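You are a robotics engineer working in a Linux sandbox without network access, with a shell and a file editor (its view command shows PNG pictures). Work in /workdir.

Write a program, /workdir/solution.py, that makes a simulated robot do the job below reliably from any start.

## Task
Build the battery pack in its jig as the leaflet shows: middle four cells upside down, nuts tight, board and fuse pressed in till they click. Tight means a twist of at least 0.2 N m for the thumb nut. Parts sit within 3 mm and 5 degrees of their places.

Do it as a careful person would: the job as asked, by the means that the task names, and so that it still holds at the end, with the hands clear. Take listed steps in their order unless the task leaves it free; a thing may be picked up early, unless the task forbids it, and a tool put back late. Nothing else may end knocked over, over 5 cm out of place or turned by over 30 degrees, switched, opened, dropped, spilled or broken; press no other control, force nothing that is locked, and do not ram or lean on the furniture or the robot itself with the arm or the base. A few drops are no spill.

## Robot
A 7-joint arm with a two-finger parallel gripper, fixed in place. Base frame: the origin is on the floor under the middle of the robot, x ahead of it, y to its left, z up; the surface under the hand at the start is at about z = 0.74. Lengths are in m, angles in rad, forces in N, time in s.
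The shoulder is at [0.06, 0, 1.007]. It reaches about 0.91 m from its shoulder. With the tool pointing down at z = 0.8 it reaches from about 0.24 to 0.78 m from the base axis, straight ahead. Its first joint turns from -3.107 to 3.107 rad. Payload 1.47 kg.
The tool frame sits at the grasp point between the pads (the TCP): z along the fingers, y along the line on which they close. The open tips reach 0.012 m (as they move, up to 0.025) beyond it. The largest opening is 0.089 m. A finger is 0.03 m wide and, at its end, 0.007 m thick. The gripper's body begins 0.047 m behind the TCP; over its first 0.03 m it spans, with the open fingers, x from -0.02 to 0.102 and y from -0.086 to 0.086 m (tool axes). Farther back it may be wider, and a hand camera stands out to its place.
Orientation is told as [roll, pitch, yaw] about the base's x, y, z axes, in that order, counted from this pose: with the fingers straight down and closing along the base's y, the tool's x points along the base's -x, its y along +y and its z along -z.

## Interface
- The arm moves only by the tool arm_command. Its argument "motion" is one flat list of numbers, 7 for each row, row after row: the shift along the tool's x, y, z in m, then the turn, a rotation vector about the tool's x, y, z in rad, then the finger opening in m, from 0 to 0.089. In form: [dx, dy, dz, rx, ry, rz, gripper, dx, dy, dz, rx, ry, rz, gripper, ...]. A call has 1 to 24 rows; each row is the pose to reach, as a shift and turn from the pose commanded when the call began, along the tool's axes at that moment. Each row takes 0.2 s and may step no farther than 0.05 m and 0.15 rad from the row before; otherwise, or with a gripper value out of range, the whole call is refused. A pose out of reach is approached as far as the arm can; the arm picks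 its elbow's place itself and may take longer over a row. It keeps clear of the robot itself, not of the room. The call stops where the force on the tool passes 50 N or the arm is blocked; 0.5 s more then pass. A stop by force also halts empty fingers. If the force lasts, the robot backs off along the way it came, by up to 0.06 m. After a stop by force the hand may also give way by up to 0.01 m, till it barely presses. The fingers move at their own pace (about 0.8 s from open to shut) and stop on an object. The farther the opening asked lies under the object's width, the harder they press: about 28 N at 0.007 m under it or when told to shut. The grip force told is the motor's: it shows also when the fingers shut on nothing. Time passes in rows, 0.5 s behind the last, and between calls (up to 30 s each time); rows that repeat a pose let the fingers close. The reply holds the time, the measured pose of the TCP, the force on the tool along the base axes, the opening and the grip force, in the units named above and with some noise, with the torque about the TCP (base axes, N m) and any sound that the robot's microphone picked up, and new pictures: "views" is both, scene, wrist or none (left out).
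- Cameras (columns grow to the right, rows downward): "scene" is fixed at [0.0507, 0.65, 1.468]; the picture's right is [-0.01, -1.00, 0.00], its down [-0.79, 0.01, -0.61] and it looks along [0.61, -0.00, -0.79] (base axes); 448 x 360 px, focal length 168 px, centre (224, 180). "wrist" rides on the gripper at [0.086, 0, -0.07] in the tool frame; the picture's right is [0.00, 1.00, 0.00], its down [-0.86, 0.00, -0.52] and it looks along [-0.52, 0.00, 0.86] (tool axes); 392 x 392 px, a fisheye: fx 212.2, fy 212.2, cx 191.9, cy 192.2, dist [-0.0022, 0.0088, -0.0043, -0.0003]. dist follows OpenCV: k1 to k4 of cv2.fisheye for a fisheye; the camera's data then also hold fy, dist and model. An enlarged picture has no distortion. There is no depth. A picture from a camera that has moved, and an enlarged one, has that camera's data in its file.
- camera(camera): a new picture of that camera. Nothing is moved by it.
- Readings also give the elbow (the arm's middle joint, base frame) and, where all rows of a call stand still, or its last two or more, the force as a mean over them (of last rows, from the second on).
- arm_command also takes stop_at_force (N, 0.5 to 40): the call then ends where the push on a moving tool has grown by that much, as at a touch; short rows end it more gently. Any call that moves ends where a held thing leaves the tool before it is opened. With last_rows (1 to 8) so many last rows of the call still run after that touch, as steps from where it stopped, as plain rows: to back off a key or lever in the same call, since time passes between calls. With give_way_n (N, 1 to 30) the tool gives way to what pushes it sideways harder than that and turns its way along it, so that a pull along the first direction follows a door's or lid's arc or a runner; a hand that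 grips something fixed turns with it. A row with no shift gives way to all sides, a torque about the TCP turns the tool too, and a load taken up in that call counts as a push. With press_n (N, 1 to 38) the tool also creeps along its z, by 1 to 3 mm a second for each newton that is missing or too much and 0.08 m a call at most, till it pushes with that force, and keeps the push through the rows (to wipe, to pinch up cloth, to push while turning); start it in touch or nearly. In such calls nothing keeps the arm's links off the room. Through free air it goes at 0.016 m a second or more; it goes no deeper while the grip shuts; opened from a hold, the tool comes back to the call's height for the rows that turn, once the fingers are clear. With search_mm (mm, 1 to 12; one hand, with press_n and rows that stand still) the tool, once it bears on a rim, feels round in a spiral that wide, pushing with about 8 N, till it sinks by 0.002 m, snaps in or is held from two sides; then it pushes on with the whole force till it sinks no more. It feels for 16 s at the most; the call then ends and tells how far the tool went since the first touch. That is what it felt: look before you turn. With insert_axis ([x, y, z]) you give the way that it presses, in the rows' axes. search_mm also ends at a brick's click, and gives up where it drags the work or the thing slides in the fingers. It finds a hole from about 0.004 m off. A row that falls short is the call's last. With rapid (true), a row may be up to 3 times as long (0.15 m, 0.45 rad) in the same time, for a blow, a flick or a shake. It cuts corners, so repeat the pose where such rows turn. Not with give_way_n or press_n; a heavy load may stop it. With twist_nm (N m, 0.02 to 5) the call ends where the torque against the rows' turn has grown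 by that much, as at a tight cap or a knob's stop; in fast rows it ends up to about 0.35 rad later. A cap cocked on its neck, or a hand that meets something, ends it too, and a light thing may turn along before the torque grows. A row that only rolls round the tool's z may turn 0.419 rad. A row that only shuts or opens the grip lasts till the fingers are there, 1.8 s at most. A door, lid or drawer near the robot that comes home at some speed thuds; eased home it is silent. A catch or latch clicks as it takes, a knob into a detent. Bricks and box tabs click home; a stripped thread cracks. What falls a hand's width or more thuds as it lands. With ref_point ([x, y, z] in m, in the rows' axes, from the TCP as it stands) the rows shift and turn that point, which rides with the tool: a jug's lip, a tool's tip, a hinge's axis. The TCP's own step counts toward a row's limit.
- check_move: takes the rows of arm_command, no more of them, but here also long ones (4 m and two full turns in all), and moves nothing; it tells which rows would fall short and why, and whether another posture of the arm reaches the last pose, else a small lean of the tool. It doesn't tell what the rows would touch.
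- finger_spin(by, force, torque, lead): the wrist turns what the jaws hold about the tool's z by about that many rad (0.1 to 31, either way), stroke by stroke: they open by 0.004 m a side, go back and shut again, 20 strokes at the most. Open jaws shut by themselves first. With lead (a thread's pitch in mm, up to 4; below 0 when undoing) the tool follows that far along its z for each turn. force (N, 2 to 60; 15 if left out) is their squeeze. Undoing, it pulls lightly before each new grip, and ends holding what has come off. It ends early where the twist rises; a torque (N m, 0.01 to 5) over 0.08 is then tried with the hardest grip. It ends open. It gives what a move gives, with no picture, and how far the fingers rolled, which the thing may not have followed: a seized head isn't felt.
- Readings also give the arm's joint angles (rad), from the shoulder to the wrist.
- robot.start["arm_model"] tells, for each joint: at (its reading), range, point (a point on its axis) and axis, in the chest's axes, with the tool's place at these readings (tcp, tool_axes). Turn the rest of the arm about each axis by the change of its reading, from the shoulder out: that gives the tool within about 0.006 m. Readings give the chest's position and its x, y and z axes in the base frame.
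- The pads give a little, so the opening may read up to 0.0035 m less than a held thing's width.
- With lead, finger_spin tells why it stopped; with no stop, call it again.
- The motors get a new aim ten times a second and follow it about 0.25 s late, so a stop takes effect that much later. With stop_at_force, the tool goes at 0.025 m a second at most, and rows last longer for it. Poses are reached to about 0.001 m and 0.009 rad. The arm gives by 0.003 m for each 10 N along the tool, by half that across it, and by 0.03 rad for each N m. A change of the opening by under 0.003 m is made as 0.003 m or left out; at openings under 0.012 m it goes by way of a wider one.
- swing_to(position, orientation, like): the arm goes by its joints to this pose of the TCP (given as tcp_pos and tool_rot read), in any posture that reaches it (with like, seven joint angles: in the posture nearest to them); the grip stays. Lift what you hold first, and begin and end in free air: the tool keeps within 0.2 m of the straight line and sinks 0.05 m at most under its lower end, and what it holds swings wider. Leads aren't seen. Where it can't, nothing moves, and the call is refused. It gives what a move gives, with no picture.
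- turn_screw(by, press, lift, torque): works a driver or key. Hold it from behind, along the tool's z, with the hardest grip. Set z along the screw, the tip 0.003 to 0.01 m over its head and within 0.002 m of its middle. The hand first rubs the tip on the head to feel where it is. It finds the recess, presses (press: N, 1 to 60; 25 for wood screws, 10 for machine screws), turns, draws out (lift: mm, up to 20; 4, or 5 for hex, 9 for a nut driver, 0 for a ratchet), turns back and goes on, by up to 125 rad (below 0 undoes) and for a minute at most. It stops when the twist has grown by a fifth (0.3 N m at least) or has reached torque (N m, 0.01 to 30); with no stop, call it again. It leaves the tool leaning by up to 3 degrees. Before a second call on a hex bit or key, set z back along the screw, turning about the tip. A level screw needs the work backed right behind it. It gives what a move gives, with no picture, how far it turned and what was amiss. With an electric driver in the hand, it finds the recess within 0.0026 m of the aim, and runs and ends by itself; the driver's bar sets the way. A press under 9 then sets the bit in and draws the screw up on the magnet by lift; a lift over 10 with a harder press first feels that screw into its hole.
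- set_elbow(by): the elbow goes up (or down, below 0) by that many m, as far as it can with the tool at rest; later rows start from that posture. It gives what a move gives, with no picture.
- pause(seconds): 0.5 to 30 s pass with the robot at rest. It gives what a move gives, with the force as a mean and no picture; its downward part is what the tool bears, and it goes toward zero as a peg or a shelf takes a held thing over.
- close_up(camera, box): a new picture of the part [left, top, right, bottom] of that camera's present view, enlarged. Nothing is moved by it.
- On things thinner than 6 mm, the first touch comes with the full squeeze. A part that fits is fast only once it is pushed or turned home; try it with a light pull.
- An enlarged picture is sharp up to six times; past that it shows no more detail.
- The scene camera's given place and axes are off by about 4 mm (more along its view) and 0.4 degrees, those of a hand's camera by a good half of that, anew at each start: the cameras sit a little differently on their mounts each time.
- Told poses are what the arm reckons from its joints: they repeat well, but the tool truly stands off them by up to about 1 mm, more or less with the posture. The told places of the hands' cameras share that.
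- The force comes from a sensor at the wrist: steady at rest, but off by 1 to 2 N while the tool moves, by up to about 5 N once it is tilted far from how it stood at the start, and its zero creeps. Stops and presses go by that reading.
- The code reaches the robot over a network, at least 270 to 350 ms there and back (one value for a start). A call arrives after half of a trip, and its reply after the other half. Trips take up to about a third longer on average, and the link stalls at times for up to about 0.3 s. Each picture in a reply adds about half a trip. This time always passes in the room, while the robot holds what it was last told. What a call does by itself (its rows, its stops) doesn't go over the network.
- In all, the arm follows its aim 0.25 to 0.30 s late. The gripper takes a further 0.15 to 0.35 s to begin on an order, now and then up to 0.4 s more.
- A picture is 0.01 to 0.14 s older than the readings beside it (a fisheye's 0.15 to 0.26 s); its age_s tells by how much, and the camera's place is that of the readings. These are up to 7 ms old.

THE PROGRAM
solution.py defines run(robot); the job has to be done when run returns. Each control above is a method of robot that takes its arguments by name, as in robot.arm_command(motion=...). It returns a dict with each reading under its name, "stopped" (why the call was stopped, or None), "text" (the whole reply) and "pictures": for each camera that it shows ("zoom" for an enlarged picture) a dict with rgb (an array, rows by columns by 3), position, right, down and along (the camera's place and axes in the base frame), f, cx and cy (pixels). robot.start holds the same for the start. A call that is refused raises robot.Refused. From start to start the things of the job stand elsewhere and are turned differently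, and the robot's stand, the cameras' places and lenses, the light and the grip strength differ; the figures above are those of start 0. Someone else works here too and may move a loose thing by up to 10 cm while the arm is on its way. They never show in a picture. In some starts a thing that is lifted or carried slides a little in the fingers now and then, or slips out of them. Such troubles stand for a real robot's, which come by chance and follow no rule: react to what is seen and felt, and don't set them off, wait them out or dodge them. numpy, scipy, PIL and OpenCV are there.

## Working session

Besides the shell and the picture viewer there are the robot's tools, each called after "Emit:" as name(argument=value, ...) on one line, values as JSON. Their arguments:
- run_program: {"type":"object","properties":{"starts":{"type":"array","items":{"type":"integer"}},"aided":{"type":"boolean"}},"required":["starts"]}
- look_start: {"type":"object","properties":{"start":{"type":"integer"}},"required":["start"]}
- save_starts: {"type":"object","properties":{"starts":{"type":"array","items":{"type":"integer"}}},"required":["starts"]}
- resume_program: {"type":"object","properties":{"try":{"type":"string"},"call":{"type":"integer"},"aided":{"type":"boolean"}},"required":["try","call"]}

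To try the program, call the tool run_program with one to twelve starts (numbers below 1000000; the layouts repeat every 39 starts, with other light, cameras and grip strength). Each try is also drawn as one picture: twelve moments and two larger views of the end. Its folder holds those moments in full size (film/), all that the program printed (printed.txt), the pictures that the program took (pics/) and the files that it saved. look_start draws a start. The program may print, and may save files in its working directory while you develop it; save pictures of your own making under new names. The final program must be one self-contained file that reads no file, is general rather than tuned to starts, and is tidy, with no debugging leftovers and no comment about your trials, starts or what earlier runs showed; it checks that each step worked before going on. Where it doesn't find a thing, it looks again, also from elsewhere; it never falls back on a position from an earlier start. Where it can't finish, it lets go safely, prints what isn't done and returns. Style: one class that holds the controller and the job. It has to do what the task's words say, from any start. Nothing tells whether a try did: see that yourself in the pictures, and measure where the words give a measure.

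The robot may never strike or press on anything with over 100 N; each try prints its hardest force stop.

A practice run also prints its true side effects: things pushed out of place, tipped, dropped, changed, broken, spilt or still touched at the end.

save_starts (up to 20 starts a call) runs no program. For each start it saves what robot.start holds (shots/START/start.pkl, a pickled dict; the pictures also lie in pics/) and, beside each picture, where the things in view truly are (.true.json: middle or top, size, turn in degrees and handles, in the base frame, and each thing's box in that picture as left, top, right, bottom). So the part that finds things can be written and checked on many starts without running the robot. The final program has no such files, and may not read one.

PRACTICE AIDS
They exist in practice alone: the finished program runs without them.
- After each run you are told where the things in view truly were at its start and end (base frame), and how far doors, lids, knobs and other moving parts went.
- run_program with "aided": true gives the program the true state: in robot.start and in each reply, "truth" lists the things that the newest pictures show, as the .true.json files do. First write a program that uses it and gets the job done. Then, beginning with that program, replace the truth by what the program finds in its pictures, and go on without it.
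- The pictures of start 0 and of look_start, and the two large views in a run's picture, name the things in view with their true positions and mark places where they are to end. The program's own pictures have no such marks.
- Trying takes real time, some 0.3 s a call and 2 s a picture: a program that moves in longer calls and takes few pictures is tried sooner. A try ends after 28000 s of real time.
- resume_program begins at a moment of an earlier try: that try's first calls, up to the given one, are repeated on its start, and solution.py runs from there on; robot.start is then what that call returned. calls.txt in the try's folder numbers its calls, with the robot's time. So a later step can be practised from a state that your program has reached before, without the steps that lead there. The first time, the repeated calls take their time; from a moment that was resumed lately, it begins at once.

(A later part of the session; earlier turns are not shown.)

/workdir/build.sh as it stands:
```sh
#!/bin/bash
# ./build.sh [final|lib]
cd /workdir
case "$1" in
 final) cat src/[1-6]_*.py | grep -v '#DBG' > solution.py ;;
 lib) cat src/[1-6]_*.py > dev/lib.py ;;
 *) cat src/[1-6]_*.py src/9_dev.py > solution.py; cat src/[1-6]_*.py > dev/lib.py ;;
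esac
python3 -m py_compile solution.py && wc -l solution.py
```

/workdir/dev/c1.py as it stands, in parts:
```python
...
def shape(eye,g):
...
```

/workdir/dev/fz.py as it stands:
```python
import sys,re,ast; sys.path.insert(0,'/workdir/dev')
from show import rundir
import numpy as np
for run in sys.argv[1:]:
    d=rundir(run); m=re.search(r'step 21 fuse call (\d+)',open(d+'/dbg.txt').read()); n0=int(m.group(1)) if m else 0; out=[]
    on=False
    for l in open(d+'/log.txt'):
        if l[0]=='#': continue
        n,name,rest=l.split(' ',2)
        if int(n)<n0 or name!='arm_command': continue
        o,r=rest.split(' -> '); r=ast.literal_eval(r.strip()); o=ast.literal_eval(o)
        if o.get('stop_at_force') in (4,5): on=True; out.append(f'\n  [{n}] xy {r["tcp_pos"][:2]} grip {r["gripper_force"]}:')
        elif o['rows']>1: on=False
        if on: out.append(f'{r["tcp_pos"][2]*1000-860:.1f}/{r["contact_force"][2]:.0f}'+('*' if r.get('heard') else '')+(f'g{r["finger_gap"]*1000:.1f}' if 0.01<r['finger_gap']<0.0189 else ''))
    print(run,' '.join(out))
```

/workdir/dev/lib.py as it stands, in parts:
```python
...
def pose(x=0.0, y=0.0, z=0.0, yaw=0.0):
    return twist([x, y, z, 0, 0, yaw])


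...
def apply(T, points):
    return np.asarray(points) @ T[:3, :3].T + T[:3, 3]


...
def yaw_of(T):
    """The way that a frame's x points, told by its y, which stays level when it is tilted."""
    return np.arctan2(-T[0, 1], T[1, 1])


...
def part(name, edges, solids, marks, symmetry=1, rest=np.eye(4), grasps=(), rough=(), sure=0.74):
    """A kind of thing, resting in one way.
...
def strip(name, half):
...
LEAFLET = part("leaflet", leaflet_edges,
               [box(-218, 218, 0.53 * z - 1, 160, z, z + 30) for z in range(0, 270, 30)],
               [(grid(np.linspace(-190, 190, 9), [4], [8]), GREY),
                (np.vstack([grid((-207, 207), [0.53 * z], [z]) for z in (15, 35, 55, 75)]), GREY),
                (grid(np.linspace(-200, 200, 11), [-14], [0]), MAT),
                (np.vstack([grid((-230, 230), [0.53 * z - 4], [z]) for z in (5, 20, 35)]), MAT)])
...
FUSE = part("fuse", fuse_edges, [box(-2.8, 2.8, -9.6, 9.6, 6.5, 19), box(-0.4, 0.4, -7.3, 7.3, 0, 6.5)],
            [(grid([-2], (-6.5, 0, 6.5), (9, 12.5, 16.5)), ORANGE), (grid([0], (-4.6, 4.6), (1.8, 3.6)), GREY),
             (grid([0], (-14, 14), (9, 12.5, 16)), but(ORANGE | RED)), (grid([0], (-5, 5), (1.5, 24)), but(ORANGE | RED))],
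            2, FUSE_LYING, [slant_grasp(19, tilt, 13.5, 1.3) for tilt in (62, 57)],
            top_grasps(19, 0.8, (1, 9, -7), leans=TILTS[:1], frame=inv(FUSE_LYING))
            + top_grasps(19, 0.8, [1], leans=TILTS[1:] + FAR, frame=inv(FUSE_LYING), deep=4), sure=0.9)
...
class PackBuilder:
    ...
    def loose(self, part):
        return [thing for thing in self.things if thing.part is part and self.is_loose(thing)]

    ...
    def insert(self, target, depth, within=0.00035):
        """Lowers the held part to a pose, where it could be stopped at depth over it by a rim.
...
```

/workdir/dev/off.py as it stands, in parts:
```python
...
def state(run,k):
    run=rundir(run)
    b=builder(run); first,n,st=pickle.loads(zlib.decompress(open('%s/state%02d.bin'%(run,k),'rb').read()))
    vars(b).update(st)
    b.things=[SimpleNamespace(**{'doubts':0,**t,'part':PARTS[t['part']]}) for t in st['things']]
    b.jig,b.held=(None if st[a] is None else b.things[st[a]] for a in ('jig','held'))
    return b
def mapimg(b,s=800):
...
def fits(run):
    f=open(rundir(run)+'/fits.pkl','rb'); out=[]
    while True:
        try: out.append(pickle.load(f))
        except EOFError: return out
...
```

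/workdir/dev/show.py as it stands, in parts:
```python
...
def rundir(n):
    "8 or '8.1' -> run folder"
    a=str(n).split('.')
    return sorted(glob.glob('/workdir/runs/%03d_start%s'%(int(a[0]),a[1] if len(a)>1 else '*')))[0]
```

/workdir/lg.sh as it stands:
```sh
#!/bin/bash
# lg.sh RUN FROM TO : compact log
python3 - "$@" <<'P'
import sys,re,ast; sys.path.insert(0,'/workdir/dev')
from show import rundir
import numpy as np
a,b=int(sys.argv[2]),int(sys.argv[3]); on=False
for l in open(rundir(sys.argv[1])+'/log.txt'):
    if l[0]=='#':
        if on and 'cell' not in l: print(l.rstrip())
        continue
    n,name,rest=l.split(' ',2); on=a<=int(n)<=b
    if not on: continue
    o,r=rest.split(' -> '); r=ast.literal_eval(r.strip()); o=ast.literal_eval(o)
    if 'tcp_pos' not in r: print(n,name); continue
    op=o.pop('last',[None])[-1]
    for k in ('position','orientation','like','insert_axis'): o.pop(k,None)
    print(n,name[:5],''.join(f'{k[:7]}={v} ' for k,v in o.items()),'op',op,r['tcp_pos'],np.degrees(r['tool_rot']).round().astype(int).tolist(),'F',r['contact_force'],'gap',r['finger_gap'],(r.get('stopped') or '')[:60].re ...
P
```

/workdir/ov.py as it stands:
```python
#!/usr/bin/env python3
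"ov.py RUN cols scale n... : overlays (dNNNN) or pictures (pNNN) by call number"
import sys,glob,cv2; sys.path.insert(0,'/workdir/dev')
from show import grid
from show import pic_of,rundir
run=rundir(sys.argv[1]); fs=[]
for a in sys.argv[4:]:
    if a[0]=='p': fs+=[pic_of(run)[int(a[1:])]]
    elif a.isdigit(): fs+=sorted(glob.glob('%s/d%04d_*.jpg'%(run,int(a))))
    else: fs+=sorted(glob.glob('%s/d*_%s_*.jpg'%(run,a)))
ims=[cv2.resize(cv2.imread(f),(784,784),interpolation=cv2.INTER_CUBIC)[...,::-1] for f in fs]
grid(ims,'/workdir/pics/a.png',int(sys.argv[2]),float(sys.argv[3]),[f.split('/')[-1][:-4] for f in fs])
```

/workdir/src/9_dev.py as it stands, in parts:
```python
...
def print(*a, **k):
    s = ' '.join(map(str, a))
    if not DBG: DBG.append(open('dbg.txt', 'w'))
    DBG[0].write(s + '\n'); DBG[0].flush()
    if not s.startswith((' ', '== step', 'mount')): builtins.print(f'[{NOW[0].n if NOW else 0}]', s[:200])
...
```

```bash
cd /workdir; python3 dev/fz.py 18.2 18.3 18.7 18.9 18.10 18.12; grep -n search_mm runs/011_start0/log.txt runs/013_start0/log.txt runs/019_start9/log.txt | cut -c1-700
```

```text
18.2 
  [713] xy [0.399, 0.3798] grip 20.0: 12.4/1 12.1/4 11.8/7 11.6/11 11.5/13 11.6/6 11.7/3 11.8/3 12.1/2 12.3/2 12.6/1 12.1/4 11.7/7 11.5/8 11.4/10 11.4/13 10.4/16 9.2/16 7.6/15g18.8 6.8/18g18.5 6.8/17g18.5 6.7/20g18.5 6.5/24g18.5 6.4/27g18.5 6.3/30g18.5 6.3/30g18.5 6.3/32g18.5 6.3/37g18.5 6.2/38g18.5 6.2/41g18.5 6.2/41g18.5 6.2/42g18.5 6.3/28g18.5 6.5/16g18.5 6.6/11g18.5 6.7/8g18.5 7.4/5g18.5 7.4/4g18.5 7.6/3g18.5 7.8/2g18.5 7.8/2g18.5 8.0/0g18.5 7.8/-1
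18.3 
  [589] xy [0.5036, 0.3446] grip 28.1: 14.2/2 14.1/5 12.6/8 11.9/10 11.9/6 11.9/3 11.9/8 11.8/10 11.8/10 11.8/11 8.6/12* 8.6/16 8.5/19 8.5/20 8.4/22 7.2/25 7.0/29 7.0/30 6.9/32 6.9/33 7.0/20 7.1/12 7.1/8 7.2/5 7.2/4 7.3/3 7.2/1
18.7 
  [562] xy [0.3988, 0.3791] grip 27.7: 13.7/2 13.3/5 12.8/8 12.4/12 12.4/12 11.3/13 11.4/6 11.4/4 11.5/2 11.4/7 11.4/10 11.2/14 10.5/17 10.0/19 10.0/19 6.8/16* 6.8/17 6.7/21 6.4/26 6.4/27 6.3/31 6.3/32 6.5/17 6.5/10 6.6/6 6.6/5 6.7/3 6.7/3 6.8/1 6.7/0
18.9 
  [533] xy [0.4687, 0.3096] grip 21.3: 12.8/1 12.2/4 11.8/8 11.7/12 11.7/12 11.7/13 11.7/8 11.8/4 12.1/3 12.3/2 12.6/2 12.7/0 12.1/4 11.8/7 11.5/8 11.5/10 10.6/12 10.4/17 9.4/17 8.6/17 6.5/16 6.4/18g18.8 6.3/20g18.8 6.2/25g18.8 6.1/28g18.8 6.1/30g18.8 6.1/31g18.8 6.0/37g18.8 6.0/38g18.8 6.0/41g18.8 5.9/43g18.8 6.0/28g18.8 6.2/15g18.8 6.6/10g18.8 6.6/6g18.8 6.7/3g18.8 6.9/2g18.8 6.9/2g18.8 6.9/1g18.8 6.8/-1 
  [579] xy [0.4508, 0.3272] grip 20.1: 27.4/0 27.3/4 27.4/6 27.2/9 26.7/11 26.4/15 25.7/18 25.3/19 25.3/20 25.3/22 25.2/26 25.1/29 25.1/30 25.1/32 25.0/36 24.9/40 22.8/2* 22.5/7 22.4/10 22.4/14 22.3/19 22.2/23 22.1/27 22.0/31 21.7/35 21.6/38 21.6/40 21.6/41 21.6/42 21.6/43 21.7/29 22.0/18 22.1/11 22.1/8 22.3/5 22.4/3 22.5/2 22.6/2
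18.10 
  [609] xy [0.5392, 0.3808] grip 28.5: 12.7/-1 12.7/3 11.6/6 11.2/8 10.5/9 10.5/5 10.5/2 10.6/1 10.5/6 10.4/7 10.4/9 7.8/8* 7.8/13 7.7/15 7.7/17 7.6/18 7.6/19 6.7/22 6.7/26 6.7/28 6.6/29 6.6/29 6.6/31 6.7/18 6.7/11 6.7/8 6.8/6 6.8/4 6.9/1 6.9/1 6.9/1 6.9/1 6.8/2
18.12 
  [620] xy [0.5035, 0.3452] grip 21.9: 13.1/0 13.0/5 12.9/10 12.8/11 12.8/12 12.8/13 12.8/13 12.7/15 12.8/8 12.8/5 12.4/3 12.2/2 12.3/1 
  [634] xy [0.5047, 0.344] grip 21.3: 12.9/1 12.7/5 12.6/9 12.6/11 12.5/14 12.6/7 12.6/4 12.7/3 12.7/2 
  [644] xy [0.5024, 0.3461] grip 21.6: 12.4/0 12.3/5 12.2/9 12.1/11 12.1/12 12.0/14 12.1/7 12.1/5 12.2/2 12.2/2 
  [655] xy [0.5043, 0.3454] grip 22.1: 12.4/1 11.7/3 11.2/8 10.9/11 10.9/12 10.8/12 10.4/13 10.5/8 10.6/4 10.8/3 10.8/3 10.9/2 11.6/2 10.8/6 10.6/7 10.5/9 10.5/10 10.2/15 9.8/16 8.8/18 8.4/18 6.8/18 6.7/19 6.6/21 6.3/25 6.3/28 6.3/30 6.2/32 6.2/32 6.2/37 6.2/38 6.1/41 6.1/42 6.2/29 6.3/16 6.6/11 6.5/8 6.5/6 6.5/2 6.5/3 6.6/1 6.9/1 
  [703] xy [0.4855, 0.3636] grip 22.3: 25.6/2 25.5/6 25.4/8 25.3/10 25.0/11 23.4/13* 23.1/17 22.9/20 22.9/21 22.9/22 22.8/26 22.8/31 22.7/31 22.7/31 22.7/32 22.7/34 22.9/21 23.0/13 23.1/9 23.1/8 23.3/6 23.3/4 23.3/4 23.2/3
runs/011_start0/log.txt:274:396 arm_command {'press_n': 8, 'search_mm': 4, 'insert_axis': [-0.49688013784373686, -0.0017356372022633293, 0.867817444039869], 'rows': 5, 'last': [0.0, 0.0, 0.0, 0.0, -0.0, -0.0, 0.0]} -> {'t': 756.1, 'tcp_pos': [0.3849, 0.3908, 0.8588], 'tool_rot': [0.007, 0.522, -0.799], 'contact_force': [0.0, -1.2, 6.7], 'mean force': [-0.27, -0.98, 7.91], 'finger_gap': 0.002, 'gripper_force': 24.0, 'joint angles': [0.583, 0.304, 0.112, 2.033, 0.618, 0.944, -2.054], 'the tool went since the first touch': [-0.0027, -0.0012, -0.0004]}
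runs/011_start0/log.txt:281:403 arm_command {'press_n': 8, 'search_mm': 4, 'insert_axis': [-0.49948135551864176, -0.003465289304478064, 0.8663177057288488], 'rows': 5, 'last': [0.0, 0.0, 0.0, -0.0, -0.0, -0.0, 0.0]} -> {'t': 780.5, 'tcp_pos': [0.387, 0.3941, 0.8585], 'tool_rot': [0.002, 0.526, -0.808], 'contact_force': [-1.3, -5.9, 8.6], 'mean force': [-1.65, -1.43, 8.0], 'finger_gap': 0.002, 'gripper_force': 24.5, 'joint angles': [0.555, 0.318, 0.143, 2.018, 0.606, 0.944, -2.037], 'the tool went since the first touch': [-0.0005, 0.0022, -0.0003]}
runs/011_start0/log.txt:295:417 arm_command {'press_n': 8, 'search_mm': 4, 'insert_axis': [-0.5012130046737979, -0.0043266016805551255, 0.8653131250962053], 'rows': 5, 'last': [0.0, 0.0, 0.0, -0.0, 0.0, -0.0, 0.0]} -> {'t': 817.5, 'tcp_pos': [0.3873, 0.392, 0.8582], 'tool_rot': [0.012, 0.525, -0.803], 'contact_force': [-0.6, -4.3, 8.3], 'mean force': [-1.14, -1.61, 8.17], 'finger_gap': 0.002, 'gripper_force': 24.1, 'joint angles': [0.517, 0.312, 0.182, 2.032, 0.6, 0.929, -2.042], 'the tool went since the first touch': [0.0002, -0.0002, -0.0002]}
runs/011_start0/log.txt:328:450 arm_command {'press_n': 8, 'search_mm': 4, 'insert_axis': [2.168404344971009e-19, -0.0029999955000020243, 0.9999955000033748], 'rows': 5, 'last': [-0.0, 0.0, 0.0, 0.0, -0.0, 0.0, 0.0]} -> {'t': 885.0, 'tcp_pos': [0.3758, 0.4009, 0.8557], 'tool_rot': [0.005, 0.0, -0.787], 'contact_force': [0.2, -3.1, 9.5], 'mean force': [-0.58, -1.31, 8.01], 'finger_gap': 0.002, 'gripper_force': 24.1, 'joint angles': [0.874, 0.267, 0.031, 2.044, -0.012, 0.826, -1.442], 'the tool went since the first touch': [-0.0028, 0.0001, -0.0002]}
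runs/011_start0/log.txt:335:457 arm_command {'press_n': 8, 'search_mm': 4, 'insert_axis': [-0.0019999986666669337, -0.003999981333365867, 0.9999900000273334], 'rows': 5, 'last': [0.0, 0.0, 0.0, 0.0, -0.0, -0.0, 0.0]} -> {'t': 909.5, 'tcp_pos': [0.3751, 0.4019, 0.8557], 'tool_rot': [0.007, 0.002, -0.808], 'contact_force': [0.4, -3.6, 8.7], 'mean force': [-0.7, -1.64, 8.13], 'finger_gap': 0.002, 'gripper_force': 24.2, 'joint angles': [0.845, 0.269, 0.065, 2.044, -0.023, 0.824, -1.412], 'the tool went since the first touch': [-0.0035, 0.0011, -0.0002]}
runs/011_start0/log.txt:345:467 arm_command {'press_n': 8, 'search_mm': 4, 'insert_axis': [-0.001999998666666933, -0.002999989500013025, 0.9999935000130415], 'rows': 5, 'last': [0.0, 0.0, -0.0, 0.0, 0.0, -0.0, 0.0]} -> {'t': 938.9, 'tcp_pos': [0.3767, 0.4022, 0.8551], 'tool_rot': [0.004, -0.004, -0.792], 'contact_force': [-1.6, -5.0, 9.8], 'mean force': [-1.41, -1.21, 8.34], 'finger_gap': 0.002, 'gripper_force': 24.4, 'joint angles': [0.812, 0.276, 0.098, 2.035, -0.04, 0.831, -1.415], 'the tool went since the first touch': [-0.0016, 0.001, -0.0001]}
runs/011_start0/log.txt:377:499 arm_command {'press_n': 8, 'search_mm': 4, 'insert_axis': [-0.0019999986666669333, -0.0, 0.9999980000006667], 'rows': 5, 'last': [0.0, 0.0, 0.0, 0.0, -0.0, -0.0, 0.0]} -> {'t': 1007.1, 'tcp_pos': [0.3766, 0.3991, 0.855], 'tool_rot': [0.005, 0.0, -0.771], 'contact_force': [0.9, -2.0, 9.5], 'mean force': [0.26, -0.94, 8.46], 'finger_gap': 0.002, 'gripper_force': 24.4, 'joint angles': [0.853, 0.265, 0.049, 2.049, -0.017, 0.822, -1.457], 'the tool went since the first touch': [-0.0019, -0.0019, -0.0002]}
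runs/011_start0/log.txt:385:507 arm_command {'press_n': 8, 'search_mm': 4, 'insert_axis': [-0.0, -0.0, 1.0], 'rows': 5, 'last': [-0.0, 0.0, 0.0, 0.0, 0.0, -0.0, 0.0]} -> {'t': 1033.9, 'tcp_pos': [0.3761, 0.3998, 0.8549], 'tool_rot': [0.005, 0.0, -0.756], 'contact_force': [-0.3, -0.5, 7.7], 'mean force': [0.05, -1.48, 8.52], 'finger_gap': 0.002, 'gripper_force': 24.7, 'joint angles': [0.819, 0.267, 0.087, 2.047, -0.031, 0.822, -1.461], 'the tool went since the first touch': [-0.0023, -0.0016, -0.0001]}
runs/011_start0/log.txt:395:517 arm_command {'press_n': 8, 'search_mm': 4, 'insert_axis': [-0.001999998666666933, -0.001999994666670933, 0.9999960000053334], 'rows': 5, 'last': [0.0, 0.0, 0.0, -0.0, 0.0, -0.0, 0.0]} -> {'t': 1063.5, 'tcp_pos': [0.3761, 0.4014, 0.8546], 'tool_rot': [0.009, 0.0, -0.772], 'contact_force': [0.3, -3.6, 8.9], 'mean force': [-0.81, -1.31, 8.65], 'finger_gap': 0.002, 'gripper_force': 24.4, 'joint angles': [0.791, 0.271, 0.12, 2.044, -0.045, 0.82, -1.433], 'the tool went since the first touch': [-0.0021, 0.0005, -0.0002]}
runs/011_start0/log.txt:426:548 arm_command {'press_n': 8, 'search_mm': 4, 'insert_axis': [-0.0, -0.0, 1.0], 'rows': 5, 'last': [-0.0, 0.0, 0.0, 0.0, 0.0, 0.0, 0.0]} -> {'t': 1130.0, 'tcp_pos': [0.3808, 0.3987, 0.8556], 'tool_rot': [0.008, 0.006, -0.78], 'contact_force': [-0.3, 2.2, 7.3], 'mean force': [-2.2, -1.46, 8.66], 'finger_gap': 0.002, 'gripper_force': 24.5, 'joint angles': [0.841, 0.271, 0.052, 2.042, -0.014, 0.822, -1.459], 'the tool went since the first touch': [0.002, -0.0015, -0.0001]}
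runs/011_start0/log.txt:433:555 arm_command {'press_n': 8, 'search_mm': 4, 'insert_axis': [-0.003999989333341867, -0.0029999715000700237, 0.9999875000500416], 'rows': 5, 'last': [0.0, -0.0, 0.0, 0.0, -0.0, -0.0, 0.0]} -> {'t': 1155.5, 'tcp_pos': [0.3769, 0.3992, 0.8552], 'tool_rot': [0.01, 0.007, -0.785], 'contact_force': [0.8, -2.3, 9.5], 'mean force': [-0.22, -1.24, 8.61], 'finger_gap': 0.002, 'gripper_force': 24.1, 'joint angles': [0.813, 0.264, 0.089, 2.053, -0.024, 0.817, -1.44], 'the tool went since the first touch': [-0.0024, -0.0014, -0.0002]}
runs/011_start0/log.txt:442:564 arm_command {'press_n': 8, 'search_mm': 4, 'insert_axis': [-0.002999995500002025, -0.008999838001069196, 0.9999550004589978], 'rows': 5, 'last': [0.0, 0.0, 0.0, -0.0, 0.0, -0.0, 0.0]} -> {'t': 1183.2, 'tcp_pos': [0.3785, 0.3974, 0.8549], 'tool_rot': [0.016, 0.005, -0.785], 'contact_force': [0.9, 0.9, 8.0], 'mean force': [-2.14, -0.97, 8.52], 'finger_gap': 0.002, 'gripper_force': 24.4, 'joint angles': [0.78, 0.262, 0.119, 2.059, -0.037, 0.806, -1.435], 'the tool went since the first touch': [-0.0004, -0.0026, -0.0002]}
runs/011_start0/log.txt:473:595 arm_command {'press_n': 8, 'search_mm': 4, 'insert_axis': [-0.0, -0.0019999986666669333, 0.9999980000006666], 'rows': 5, 'last': [0.0, 0.0, 0.0, 0.0, 0.0, -0.0, 0.0]} -> {'t': 1247.8, 'tcp_pos': [0.3748, 0.4012, 0.8555], 'tool_rot': [0.004, -0.002, -0.78], 'contact_force': [0.5, -3.9, 10.6], 'mean force': [-1.24, -0.97, 8.78], 'finger_gap': 0.002, 'gripper_force': 24.1, 'joint angles': [0.848, 0.269, 0.061, 2.042, -0.026, 0.827, -1.436], 'the tool went since the first touch': [-0.0033, 0.0, -0.0001]}
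runs/011_start0/log.txt:481:603 arm_command {'press_n': 8, 'search_mm': 4, 'insert_axis': [-2.168404344971009e-19, -0.003999989333341866, 0.9999920000106665], 'rows': 5, 'last': [-0.0, 0.0, 0.0, -0.0, 0.0, 0.0, 0.0]} -> {'t': 1275.0, 'tcp_pos': [0.3749, 0.4007, 0.855], 'tool_rot': [0.009, -0.003, -0.77], 'contact_force': [-1.1, -1.9, 10.5], 'mean force': [-1.21, -1.05, 8.91], 'finger_gap': 0.002, 'gripper_force': 24.1, 'joint angles': [0.815, 0.267, 0.096, 2.049, -0.04, 0.82, -1.438], 'the tool went since the first touch': [-0.0034, -0.0008, -0.0002]}
runs/011_start0/log.txt:491:613 arm_command {'press_n': 8, 'search_mm': 4, 'insert_axis': [-0.0, -0.0, 1.0], 'rows': 5, 'last': [-0.0, 0.0, 0.0, 0.0, 0.0, 0.0, 0.0]} -> {'t': 1304.7, 'tcp_pos': [0.3774, 0.398, 0.855], 'tool_rot': [0.012, 0.003, -0.785], 'contact_force': [0.6, 5.4, 7.5], 'mean force': [-1.98, -1.13, 8.84], 'finger_gap': 0.002, 'gripper_force': 24.7, 'joint angles': [0.777, 0.262, 0.126, 2.058, -0.042, 0.813, -1.429], 'the tool went since the first touch': [-0.0007, -0.0031, -0.0001]}
runs/013_start0/log.txt:127:505 arm_command {'press_n': 8, 'search_mm': 4, 'insert_axis': [0.48293202409169633, 0.015760990069940195, 0.8755159914580156], 'rows': 5, 'last': [-0.0, 0.0, 0.0, -0.0, 0.0, 0.0, 0.011]} -> {'t': 929.4, 'tcp_pos': [0.4317, 0.3471, 0.8697], 'tool_rot': [-0.017, -0.515, 2.354], 'contact_force': [2.6, -9.0, 9.5], 'mean force': [0.64, -2.04, 8.74], 'finger_gap': 0.0191, 'gripper_force': 28.1, 'joint angles': [0.494, 0.319, 0.068, 1.963, 0.569, 1.042, 1.014], 'the tool went since the first touch': [0.0, 0.0009, -0.003]}
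runs/019_start9/log.txt:280:217 arm_command {'press_n': 12, 'search_mm': 3, 'insert_axis': [0.48468237274882386, 0.013994446557448748, 0.8745782715184048], 'rows': 2, 'last': [-0.0, -0.0, 0.0, -0.0, 0.0, 0.0, 0.011]} -> {'stopped': 'stopped in row 2: it sank and bears again, or is held from two sides; the commanded pose is now the measured one', 't': 358.0, 'tcp_pos': [0.4911, 0.4435, 0.7761], 'tool_rot': [-0.017, -0.536, 2.632], 'contact_force': [-0.2, -0.1, 2.3], 'mean force': [0.07, -0.33, 7.1], 'finger_gap': 0.0188, 'gripper_force': 28.8, 'joint angles': [0.559, 0.908, 0.112, 1.288, 0.436, 1.203, 0.939], 'the tool went since the first touch': [-0.0052, 0.001, -0.0044], 'stopped in row 2'
```

```bash
cd /workdir; ./ov.py 20.2 3 0.62 79 81 p91 p99 p110 p165; cp pics/a.png pics/b.png; ./ov.py 20.9 3 0.62 hold; grep -E '^  [PFT] |sits|hold' runs/020_start9/dbg.txt | cut -c1-160 | head -24
```

```text
  P -1.6 0 from [-1.6, 0.1] touch [-1.5, 0.2, 6.5] push [-1.4, 0.5, 6.5] [0.6, -1.7, 4.8] False 92
  P -0.8 0 from [-0.9, 0.3] touch [-0.6, 0.5, 6.7] push [-0.6, 0.6, 5.3] [0.4, -0.9, 4.9] False 103
  P 0.0 0 from [-0.2, 0.1] touch [-0.1, 0.2, 6.6] push [-0.0, 0.2, 6.6] [-0.3, -0.2, 4.6] False 114
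  P 0.8000000000000003 0 from [1.0, 0.0] touch [1.2, 0.5, 6.2] push [1.3, 0.8, 6.2] [0.7, -1.6, 4.8] False 121
  P 1.6 0 from [1.8, 0.1] touch [2.1, 0.2, 6.2] push [1.5, 0.4, 6.1] [0.3, -1.5, 6.4] False 132
  P -0.8 -2.4 from [-0.8, -2.3] touch [-0.7, -2.0, 6.8] push [-0.6, -1.2, 5.2] [0.3, -1.2, 6.1] False 0
  P -0.8 -1.5999999999999999 from [-0.7, -1.2] touch [-0.5, -1.1, 6.0] push [-1.1, -1.0, 4.8] [0.1, -1.4, 5.2] False 0
  P -0.8 -0.7999999999999998 from [-0.8, -0.4] touch [-0.5, -0.7, 5.9] push [-0.5, -0.7, 5.9] [0.4, -1.9, 5.9] False 161
  P -0.8 4.440892098500626e-16 from [-0.6, 0.0] touch [-0.3, 0.4, 6.0] push [-0.3, 0.4, 5.9] [0.6, -1.0, 5.8] False 171
  P -0.8 0.8000000000000003 from [-0.9, 0.5] touch [-0.5, 1.2, 5.9] push [-0.5, 1.5, 5.8] [-0.1, -0.5, 4.7] False 180
  P -0.8 1.6 from [-1.1, 1.8] touch [-0.8, 1.7, 5.9] push [-0.6, 1.9, 5.8] [0.6, -1.0, 5.6] False 0
  P -0.8 2.400000000000001 from [-0.6, 2.7] touch [-0.3, 2.7, 5.7] push [-0.3, 3.1, 5.7] [0.6, -1.2, 6.0] False 0
  P -2.4000000000000004 -1.5999999999999999 from [-2.5, -1.5] touch [-2.5, -0.9, 5.4] push [-2.4, -1.0, 4.7] [0.4, -1.9, 5.7] False 0
  P -1.6 -1.5999999999999999 from [-1.4, -1.8] touch [-1.0, -0.7, 5.9] push [-1.4, -0.7, 5.9] [1.1, -0.4, 5.6] False 0
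  P -0.8 -1.5999999999999999 from [-0.8, -1.7] touch [-0.4, -1.6, 5.8] push [-0.7, -1.3, 5.8] [1.0, -1.8, 5.1] False 0
  P 2.220446049250313e-16 -1.5999999999999999 from [0.2, -1.5] touch [0.3, -1.8, 5.2] push [0.3, -1.3, 5.1] [0.8, -1.0, 5.9] False 238
  P 0.8 -1.5999999999999999 from [0.6, -1.3] touch [0.8, -1.2, 5.1] push [0.8, -1.2, 5.1] [0.9, -0.2, 4.6] False 0
  F [-2.1, -1.0, 4.8] [0.1, -0.3, 3.0] False
  F [-1.9, -1.0, 3.6] [0.7, -1.6, 6.1] False
  F [-2.0, -0.8, 3.6] [0.6, -1.3, 8.7] False
  F [-2.0, -0.8, 3.5] [0.3, -2.9, 11.7] False
  F [-1.9, -2.2, 4.3] [-0.1, 0.4, 1.6] False 268
  [272] sits fuse share 0.12 change [0. 0. 0.] [-0.  0.  0.] at [0.4735 0.4527 0.7578]
  sits False 272 [0. 0. 0.]
```

View /workdir/pics/b.png

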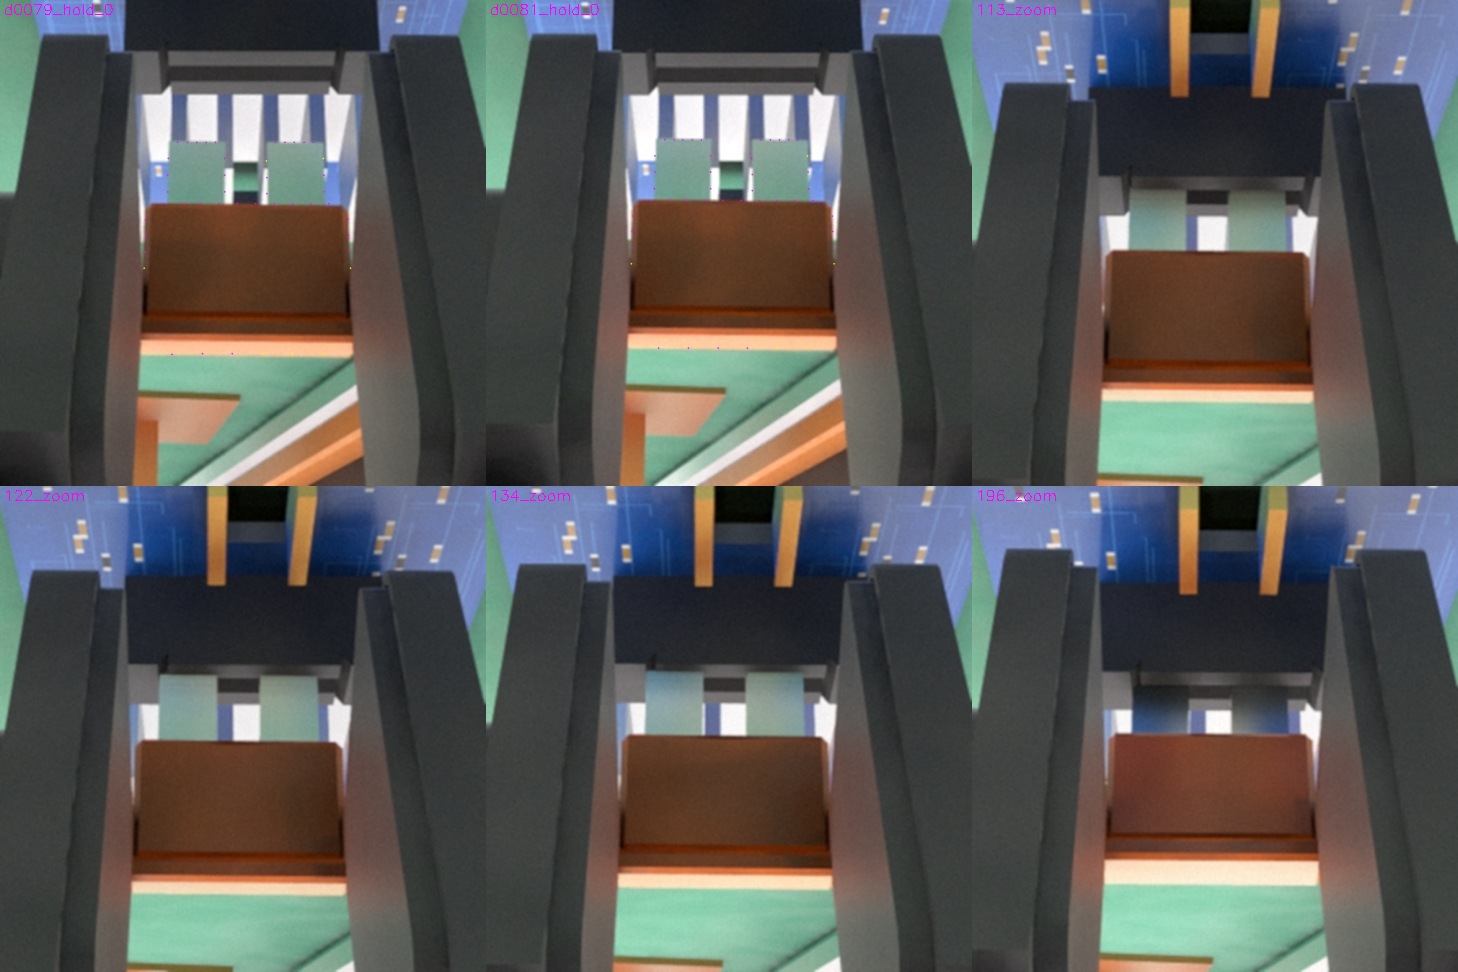

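```bash
cd /workdir; python3 - <<'P'
import sys,ast; sys.path.insert(0,'dev')
from show import rundir
import numpy as np, collections
for run in ['18.2','18.3','18.9','18.12','19.9','20.9','20.2']:
    D=collections.defaultdict(list)
    for l in open(rundir(run)+'/log.txt'):
        if l[0]=='#': continue
        n,name,rest=l.split(' ',2)
        if name!='arm_command': continue
        o,r=rest.split(' -> '); r=ast.literal_eval(r.strip()); o=ast.literal_eval(o)
        if r['gripper_force']>5: D[(round(o['last'][-1]*1000,1),round(r['finger_gap']*1000))].append(r['gripper_force'])
    print(run,{k:(round(min(v)),round(max(v))) for k,v in D.items()})
P
sed -n '/step 21/,$p' runs/018_start8/dbg.txt | cut -c1-260; ./lg.sh 18.8 560 600 | cut -c1-200
```

```text
18.2 {(13.0, 21): (26, 28), (13.0, 20): (27, 28), (48.0, 56): (27, 28), (0.0, 2): (24, 25), (18.0, 25): (27, 28), (18.0, 26): (27, 28), (18.2, 26): (27, 28), (11.0, 19): (20, 21), (11.0, 18): (27, 28)}
18.3 {(13.0, 21): (27, 28), (13.0, 20): (27, 28), (48.0, 56): (27, 28), (0.0, 2): (24, 25), (18.0, 25): (27, 28), (18.0, 26): (27, 28), (18.2, 26): (27, 28), (11.0, 19): (20, 28), (11.0, 18): (28, 28)}
18.9 {(13.0, 21): (27, 28), (13.0, 20): (27, 28), (48.0, 56): (27, 28), (0.0, 2): (24, 25), (18.0, 25): (27, 28), (18.0, 26): (27, 28), (18.2, 26): (27, 28), (11.0, 19): (20, 22), (0.0, 0): (20, 23)}
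18.12 {(13.0, 21): (21, 23), (48.0, 56): (24, 25), (0.0, 2): (24, 25), (0.0, 0): (22, 23), (18.0, 26): (21, 23), (36.0, 44): (24, 25), (18.2, 26): (21, 23), (11.0, 19): (21, 23)}
19.9 {(18.2, 26): (27, 28), (11.0, 19): (20, 29)}
20.9 {(18.2, 26): (27, 28), (11.0, 19): (20, 29), (0.0, 0): (20, 22)}
20.2 {(18.2, 26): (27, 28), (11.0, 19): (20, 29), (0.0, 0): (22, 23)}
== step 21 fuse call 560 t 1450.9 cpu 52
  [570] swing_to [0.459, 0.3212, 0.9371] F [-1.6, -2.7, 0.5] gap 0.0109 {'stopped': 'the held thing left the tool; the commanded pose is now the measured one'}
fuse: the fuse slipped out of the fingers
fuse: there is no room to take the fuse
fuse: there is no room to take the fuse
fuse: there is no room to take the fuse
fuse: there is no room to take the fuse
== end call 609 t 1536.0 cpu 72
   cells 0
560 close_up
561 swing  op None [0.7547, -0.0357, 0.8975] [0, 0, -114] F [0.7, 0.3, -0.4] gap 0.0499  
562 arm_c rows=3  op 0.05 [0.7737, -0.0365, 0.8252] [0, 0, -114] F [0.8, 0.4, -0.7] gap 0.0499  
563 camera
564 close_up
565 arm_c rows=5  op 0.032 [0.7744, -0.0369, 0.7954] [0, 0, -117] F [0.8, 0.2, -0.3] gap 0.032  
566 arm_c stop_at=6 rows=10  op 0.032 [0.7742, -0.0366, 0.766] [0, 0, -117] F [0.8, 0.2, -0.3] gap 0.032  
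567 arm_c rows=1  op 0.011 [0.7743, -0.0366, 0.7664] [0, 0, -117] F [0.8, 0.4, -0.1] gap 0.0191  
568 arm_c rows=4  op 0.011 [0.7746, -0.0368, 0.7909] [0, 0, -117] F [0.8, 0.1, -0.2] gap 0.0191  
569 arm_c rows=4  op 0.011 [0.7541, -0.0353, 0.903] [0, 0, -117] F [0.8, 0.5, -0.1] gap 0.0191  
570 swing  op None [0.459, 0.3212, 0.9371] [0, 0, -78] F [-1.6, -2.7, 0.5] gap 0.0109 the held thing left the tool; the commanded pose is now the  
571 arm_c rows=1  op 0.011 [0.4603, 0.3268, 0.9366] [0, 0, -78] F [0.7, 0.2, -0.1] gap 0.0109  
572 arm_c rows=1  op 0.089 [0.4603, 0.3268, 0.9366] [0, 0, -78] F [0.7, 0.2, -0.1] gap 0.0889  
573 camera
574 arm_c rows=1  op 0.089 [0.4603, 0.3268, 0.9366] [0, 0, -78] F [0.7, 0.2, -0.1] gap 0.0889  
575 swing  op None [0.5738, 0.079, 1.0204] [0, 20, -171] F [0.8, 0.6, -0.7] gap 0.0889  
576 camera
577 swing  op None [0.5154, 0.2513, 1.0203] [0, 20, -151] F [0.5, 0.6, -1.0] gap 0.0889  
578 camera
# new fuse 1.00 [0.44  0.62  0.742] 120
579 swing  op None [0.4023, 0.3909, 1.02] [0, 20, -131] F [1.0, 0.2, -0.7] gap 0.0889  
580 camera
581 swing  op None [0.248, 0.485, 1.0205] [0, 20, -111] F [1.0, 0.3, -1.0] gap 0.0889  
582 camera
583 swing  op None [0.0704, 0.5198, 1.0206] [0, 20, -91] F [0.5, -0.1, -0.8] gap 0.0889  
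584 camera
585 swing  op None [0.4324, 0.6253, 0.8908] [0, 15, -121] F [1.1, 0.2, -0.9] gap 0.0889  
586 arm_c rows=1  op 0.089 [0.4325, 0.6255, 0.864] [0, 15, -121] F [0.8, 0.2, -0.7] gap 0.0889  
587 camera
588 close_up
589 arm_c rows=1  op 0.089 [0.4328, 0.6249, 0.8904] [0, 15, -121] F [1.1, 0.0, -1.3] gap 0.0889  
590 arm_c rows=1  op 0.089 [0.4326, 0.6245, 0.8907] [0, 15, -121] F [1.0, 0.1, -0.7] gap 0.0889  
591 camera
592 arm_c rows=1  op 0.089 [0.4326, 0.6225, 0.8627] [0, 15, -121] F [0.9, 0.2, -1.0] gap 0.0889  
593 camera
594 close_up
595 arm_c rows=1  op 0.089 [0.4323, 0.6221, 0.8908] [0, 15, -121] F [0.9, 0.5, -0.5] gap 0.0889  
596 arm_c rows=1  op 0.089 [0.4323, 0.6224, 0.8905] [0, 15, -121] F [1.2, 0.1, -0.9] gap 0.0889  
597 camera
598 arm_c rows=1  op 0.089 [0.4328, 0.6223, 0.8618] [0, 15, -121] F [0.6, -0.1, -1.4] gap 0.0889  
599 camera
600 close_up
```

```bash
cd /workdir; sed -n '/step 7/,$p' runs/018_start13/dbg.txt | cut -c1-260; ./lg.sh 18.13 225 275 | cut -c1-170; ls runs/018_start13 | grep -E 'd02[2-9]|film|state'
```

```text
== step 7 cell 7 call 179 t 329.3 cpu 25
   insert lying cell drop 0.0 probe 0 0 short 0.0009
== step 8 cell 8 call 216 t 400.4 cpu 28
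  REFUSED 244 swing_to it found no way there; nothing moved
   insert lying cell drop 0.01 probe 0 0 short 0.0003
  [254] sits lying cell share 0.82 change [-0.  -2.3  3.6] [3.3 0.1 0.1] at [0.4312 0.3988 0.7925] | vs round cell [ 0.2 -0.2  3.5] tilt 180
cell 8: the lying cell doesn't sit at its place
cell 8: there is no way to put the lying cell in
cell 8: there is no way to put the lying cell in
cell 8: there is no way to put the lying cell in
cell 8: there is no way to put the lying cell in
== end call 351 t 635.8 cpu 47
   cells 3
225 arm_c rows=4  op 0.013 [0.2292, 0.669, 0.844] [0, -30, 165] F [0.0, -0.8, -1.1] gap 0.0207  
226 arm_c rows=4  op 0.013 [0.2269, 0.6597, 0.9504] [0, -30, 165] F [-0.2, -0.4, -0.5] gap 0.0207  
227 swing  op None [0.3804, 0.2943, 0.9039] [0, 60, 120] F [-0.4, 0.2, -0.5] gap 0.0207  
228 arm_c rows=3  op 0.013 [0.38, 0.2954, 0.8293] [0, 60, 120] F [-0.5, 0.1, -0.5] gap 0.0207  
229 camera
230 close_up
231 arm_c rows=2  op 0.013 [0.3801, 0.2946, 0.7972] [1, 61, 120] F [-0.3, -0.1, -1.1] gap 0.0207  
232 arm_c stop_at=3 rows=17  op 0.013 [0.3803, 0.2945, 0.7678] [1, 61, 120] F [-1.0, 0.1, 0.1] gap 0.0207 STOP 17: changed by as much  
233 arm_c rows=1  op 0.031 [0.3804, 0.2944, 0.7678] [1, 61, 120] F [-0.5, 0.3, -0.4] gap 0.0308  
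234 arm_c rows=2  op 0.031 [0.3803, 0.294, 0.7878] [1, 61, 120] F [-0.4, -0.1, -0.3] gap 0.0308  
235 arm_c rows=4  op 0.05 [0.38, 0.2942, 0.9006] [1, 61, 120] F [-0.4, 0.2, -0.2] gap 0.0497  
236 swing  op None [0.4201, 0.2258, 0.8994] [-1, 60, -61] F [-0.2, -1.2, 0.0] gap 0.0497  
237 arm_c rows=3  op 0.05 [0.42, 0.2259, 0.8285] [0, 60, -60] F [-0.3, -1.1, 0.0] gap 0.0497  
238 camera
239 close_up
240 arm_c rows=5  op 0.034 [0.4193, 0.2251, 0.7989] [0, 60, -60] F [-0.4, -0.9, -0.1] gap 0.0336  
241 arm_c stop_at=6 rows=11  op 0.034 [0.4202, 0.2248, 0.7694] [0, 60, -60] F [-0.2, -1.2, 0.1] gap 0.0336  
242 arm_c rows=1  op 0.013 [0.42, 0.2247, 0.7694] [0, 60, -60] F [-0.4, -1.4, 0.0] gap 0.0205  
243 arm_c rows=4  op 0.013 [0.4195, 0.2248, 0.7941] [0, 60, -60] F [-0.3, -1.1, -0.5] gap 0.0205  
244 arm_c rows=4  op 0.013 [0.4192, 0.2246, 0.9045] [0, 60, -60] F [-0.3, -1.2, -0.7] gap 0.0205  
245 swing  op None [0.4257, 0.3026, 0.9705] [-38, -8, -163] F [-0.6, -1.1, -0.4] gap 0.0205  
246 swing  op None [0.431, 0.3809, 0.9502] [0, -30, 90] F [-0.3, -1.1, -0.6] gap 0.0205  
247 arm_c rows=2  op 0.013 [0.431, 0.3802, 0.9073] [0, -30, 90] F [-0.6, -1.1, -0.3] gap 0.0205  
248 close_up
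249 arm_c rows=4  op 0.013 [0.4306, 0.3821, 0.9071] [0, -29, 90] F [-0.3, -1.2, -0.6] gap 0.0205  
250 arm_c stop_at=5 rows=23  op 0.013 [0.4312, 0.3822, 0.8394] [0, -29, 90] F [-0.4, -1.1, -0.8] gap 0.0205  
251 arm_c rows=1  op 0.027 [0.431, 0.3822, 0.8391] [0, -29, 90] F [-0.4, -1.0, 0.0] gap 0.0269  
252 arm_c rows=2  op 0.027 [0.431, 0.3823, 0.8593] [0, -29, 90] F [-0.4, -1.0, -0.1] gap 0.0269  
253 arm_c rows=2  op 0.05 [0.4306, 0.3817, 0.8981] [0, -29, 90] F [-0.2, -1.2, 0.2] gap 0.0497  
254 close_up
255 arm_c rows=1  op 0.089 [0.4308, 0.3816, 0.8993] [0, -29, 90] F [-0.1, -1.2, 0.0] gap 0.0888  
256 camera
# gone long copper strip 1.00 [0.333 0.366 0.74 ] 72
257 swing  op None [0.1808, 0.6301, 0.8934] [0, -30, 90] F [-0.4, -0.9, 0.0] gap 0.0888  
258 arm_c rows=1  op 0.089 [0.1799, 0.6301, 0.8796] [0, -30, 90] F [-0.3, -1.1, 0.0] gap 0.0888  
259 camera
260 close_up
261 arm_c rows=5  op 0.034 [0.1791, 0.6311, 0.8494] [0, -30, 90] F [-0.3, -1.2, 0.1] gap 0.0336  
262 arm_c stop_at=6 rows=11  op 0.034 [0.1787, 0.6315, 0.8191] [0, -30, 90] F [-0.3, -1.0, 0.3] gap 0.0336  
263 arm_c rows=1  op 0.013 [0.1786, 0.6315, 0.8193] [0, -30, 90] F [-0.2, -1.0, 0.2] gap 0.0207  
264 arm_c rows=4  op 0.013 [0.1788, 0.6313, 0.8443] [0, -30, 90] F [-0.3, -1.0, -0.6] gap 0.0207  
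265 arm_c rows=4  op 0.013 [0.1789, 0.6309, 0.9503] [0, -30, 90] F [-0.2, -0.9, -0.6] gap 0.0207  
266 swing  op None [0.3799, 0.2951, 0.9039] [0, 60, 120] F [-0.6, 0.6, -1.0] gap 0.0207  
267 arm_c rows=3  op 0.013 [0.3803, 0.2947, 0.829] [0, 60, 120] F [-0.5, 0.5, -0.5] gap 0.0207  
268 camera
269 close_up
270 arm_c rows=2  op 0.013 [0.3797, 0.2957, 0.7967] [0, 65, 120] F [-0.5, 0.5, -0.5] gap 0.0207  
271 arm_c stop_at=3 rows=17  op 0.013 [0.3793, 0.2958, 0.7673] [1, 65, 120] F [-0.5, -0.1, 0.0] gap 0.0207 STOP 17: changed by as much  
272 arm_c rows=1  op 0.031 [0.3793, 0.2958, 0.7673] [1, 65, 120] F [-0.4, -0.1, -0.2] gap 0.0308  
273 arm_c rows=2  op 0.031 [0.3793, 0.2955, 0.787] [1, 65, 120] F [-0.3, 0.1, -0.2] gap 0.0308  
274 arm_c rows=4  op 0.05 [0.379, 0.2951, 0.8996] [1, 65, 120] F [-0.7, -0.3, -0.3] gap 0.0497  
275 swing  op None [0.4198, 0.2253, 0.8992] [0, 60, -60] F [-0.6, -1.4, 0.0] gap 0.0497  
d0221_measure_0.jpg
d0230_hold_0.jpg
d0239_measure_0.jpg
d0248_hold_0.jpg
d0254_sits_0.jpg
d0260_measure_0.jpg
d0269_hold_0.jpg
d0278_measure_0.jpg
d0284_hold_0.jpg
d0287_hold_0.jpg
d0297_measure_0.jpg
film.png
state00.bin
state01.bin
state02.bin
state03.bin
state04.bin
state05.bin
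state06.bin
state07.bin
state08.bin
```

```bash
cd /workdir; python3 - <<'P'
import sys,ast; sys.path.insert(0,'dev')
from show import rundir
for run,a,b in [('20.9',72,112),('18.3',570,592),('18.7',545,566)]:
    out=[]
    for l in open(rundir(run)+'/log.txt'):
        if l[0]=='#': continue
        n,name,rest=l.split(' ',2)
        if name not in('arm_command','swing_to') or not a<=int(n)<=b: continue
        o,r=rest.split(' -> '); r=ast.literal_eval(r.strip()); o=ast.literal_eval(o)
        out.append(f"{n}{name[0]}:{r['finger_gap']*1000:.1f}/{r['gripper_force']:.0f}/F{r['contact_force'][2]:.0f}")
    print(run,' '.join(out))
P
./ov.py 18.13 2 0.7 248 254
```

```text
20.9 72a:29.3/0/F0 73a:50.3/0/F-0 74s:50.3/0/F0 75a:50.3/0/F0 78a:32.5/0/F0 79a:32.5/0/F0 80a:19.2/27/F0 81a:19.2/28/F0 82a:19.2/28/F-0 83s:19.2/28/F-0 84a:19.2/28/F-0 86a:19.2/28/F-0 88a:19.2/28/F-0 89a:19.2/28/F0 90a:19.2/27/F3 91a:19.2/28/F5 93a:19.2/28/F-0 94a:19.2/28/F0 95a:19.2/28/F0 96a:19.2/28/F0 97a:19.2/28/F-0 98a:19.2/28/F-0 99a:19.2/28/F1 100a:19.2/28/F2 101a:19.2/28/F4 102a:19.2/28/F5 104a:19.2/28/F-0 105a:19.2/28/F-0 106a:19.2/27/F-0 107a:19.2/28/F0 108a:19.2/28/F0 109a:19.2/28/F-0 110a:19.2/28/F0 111a:19.2/28/F3 112a:19.2/28/F4
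18.3 570a:18.5/28/F1 571a:18.5/28/F1 572a:29.2/0/F1 573a:29.2/0/F1 574a:50.3/0/F1 575s:50.3/0/F1 576a:50.3/0/F1 579a:32.6/0/F1 580a:32.6/0/F1 581a:19.2/28/F1 582a:19.2/28/F1 583a:19.2/28/F1 584s:19.2/27/F1 585s:19.2/28/F1 586a:19.2/28/F1 588a:19.2/28/F1 589a:19.2/28/F2 590a:19.2/28/F5 591a:19.2/28/F8 592a:19.2/28/F10
18.7 545a:29.2/0/F-0 546a:29.2/0/F-0 547a:50.3/0/F-1 548s:50.3/0/F-1 549a:50.3/0/F-1 552a:32.6/0/F-1 553a:32.6/0/F-1 554a:19.2/28/F-1 555a:19.2/28/F-1 556a:19.2/28/F-1 557s:19.2/28/F-1 558s:19.2/28/F0 559a:19.2/28/F0 561a:19.2/28/F-0 562a:19.2/28/F2 563a:19.2/28/F5 564a:19.2/28/F8 565a:19.2/28/F12 566a:19.2/28/F12
```

View /workdir/pics/a.png

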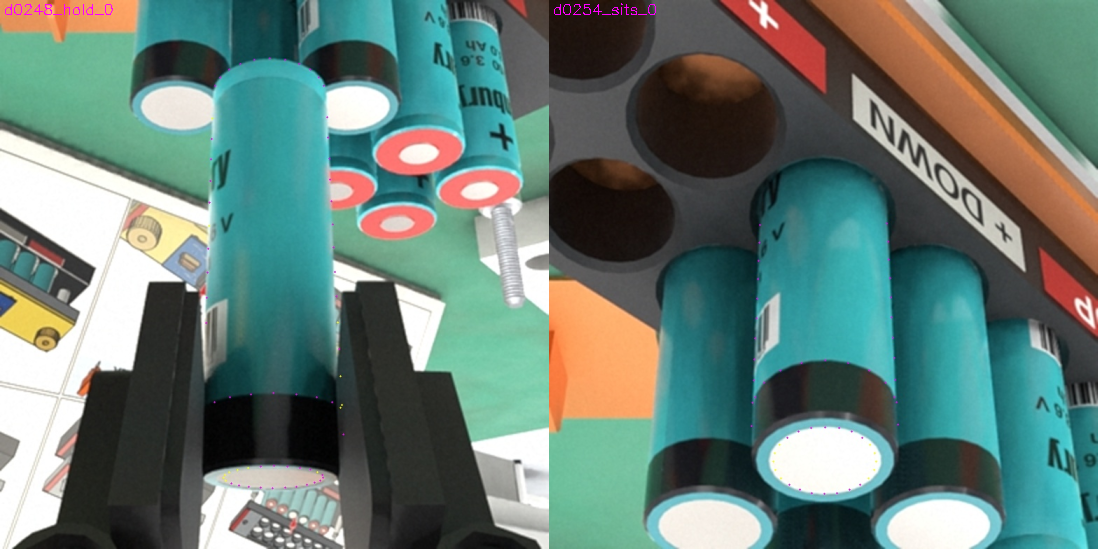

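```bash
cd /workdir; ./build.sh lib; cat > dev/t.py <<'P'
from off import *
b=state('18.8',21)
for t in b.things:
    if not t.in_pack: print(t.part.name,t.pose[:3,3],np.degrees(yaw_of(t.pose)).round())
f=b.loose(FUSE)[0]
e=[e for e in fits('18.8') if e['part']=='fuse'][-1]
f.pose=e['T']; print(f.pose)
L=b.loose(LEAFLET)[0]; print('in leaflet frame',apply(inv(L.pose),f.pose[:3,3]), np.degrees(yaw_of(inv(L.pose)@f.pose)))
im,px=mapimg(b); cv2.imwrite('/workdir/pics/m.png',im[...,::-1])
P
cd dev; python3 t.py; cd ..; python3 - <<'P'
import cv2,numpy as np,glob
a=cv2.imread('/workdir/pics/m.png'); f=cv2.imread('/workdir/runs/018_start8/film.png'); print(f.shape)
d=cv2.imread(sorted(glob.glob('/workdir/runs/018_start8/d0600*'))[0])
f=f[-f.shape[0]*2//5:]; f=cv2.resize(f,(1400,int(f.shape[0]*1400/f.shape[1])))
top=np.hstack([cv2.resize(a,(700,700)),cv2.resize(d,(700,700))])
cv2.imwrite('/workdir/pics/a.png',np.vstack([top,f]))
P
```

```text
1945 solution.py
leaflet [0.528 0.508 0.74 ] -56.0
tray [0.21  0.599 0.74 ] 112.0
lid rest [0.573 0.12  0.758] -49.0
fuse [ 0.772 -0.041  0.742] 66.0
[[-0.025 -0.826 -0.563  0.44 ]
 [ 0.036 -0.564  0.825  0.618]
 [-0.999  0.     0.044  0.742]
 [ 0.     0.     0.     1.   ]]
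in leaflet frame [-0.14  -0.012  0.002] -179.41392640539473
(1000, 1280, 3)
```

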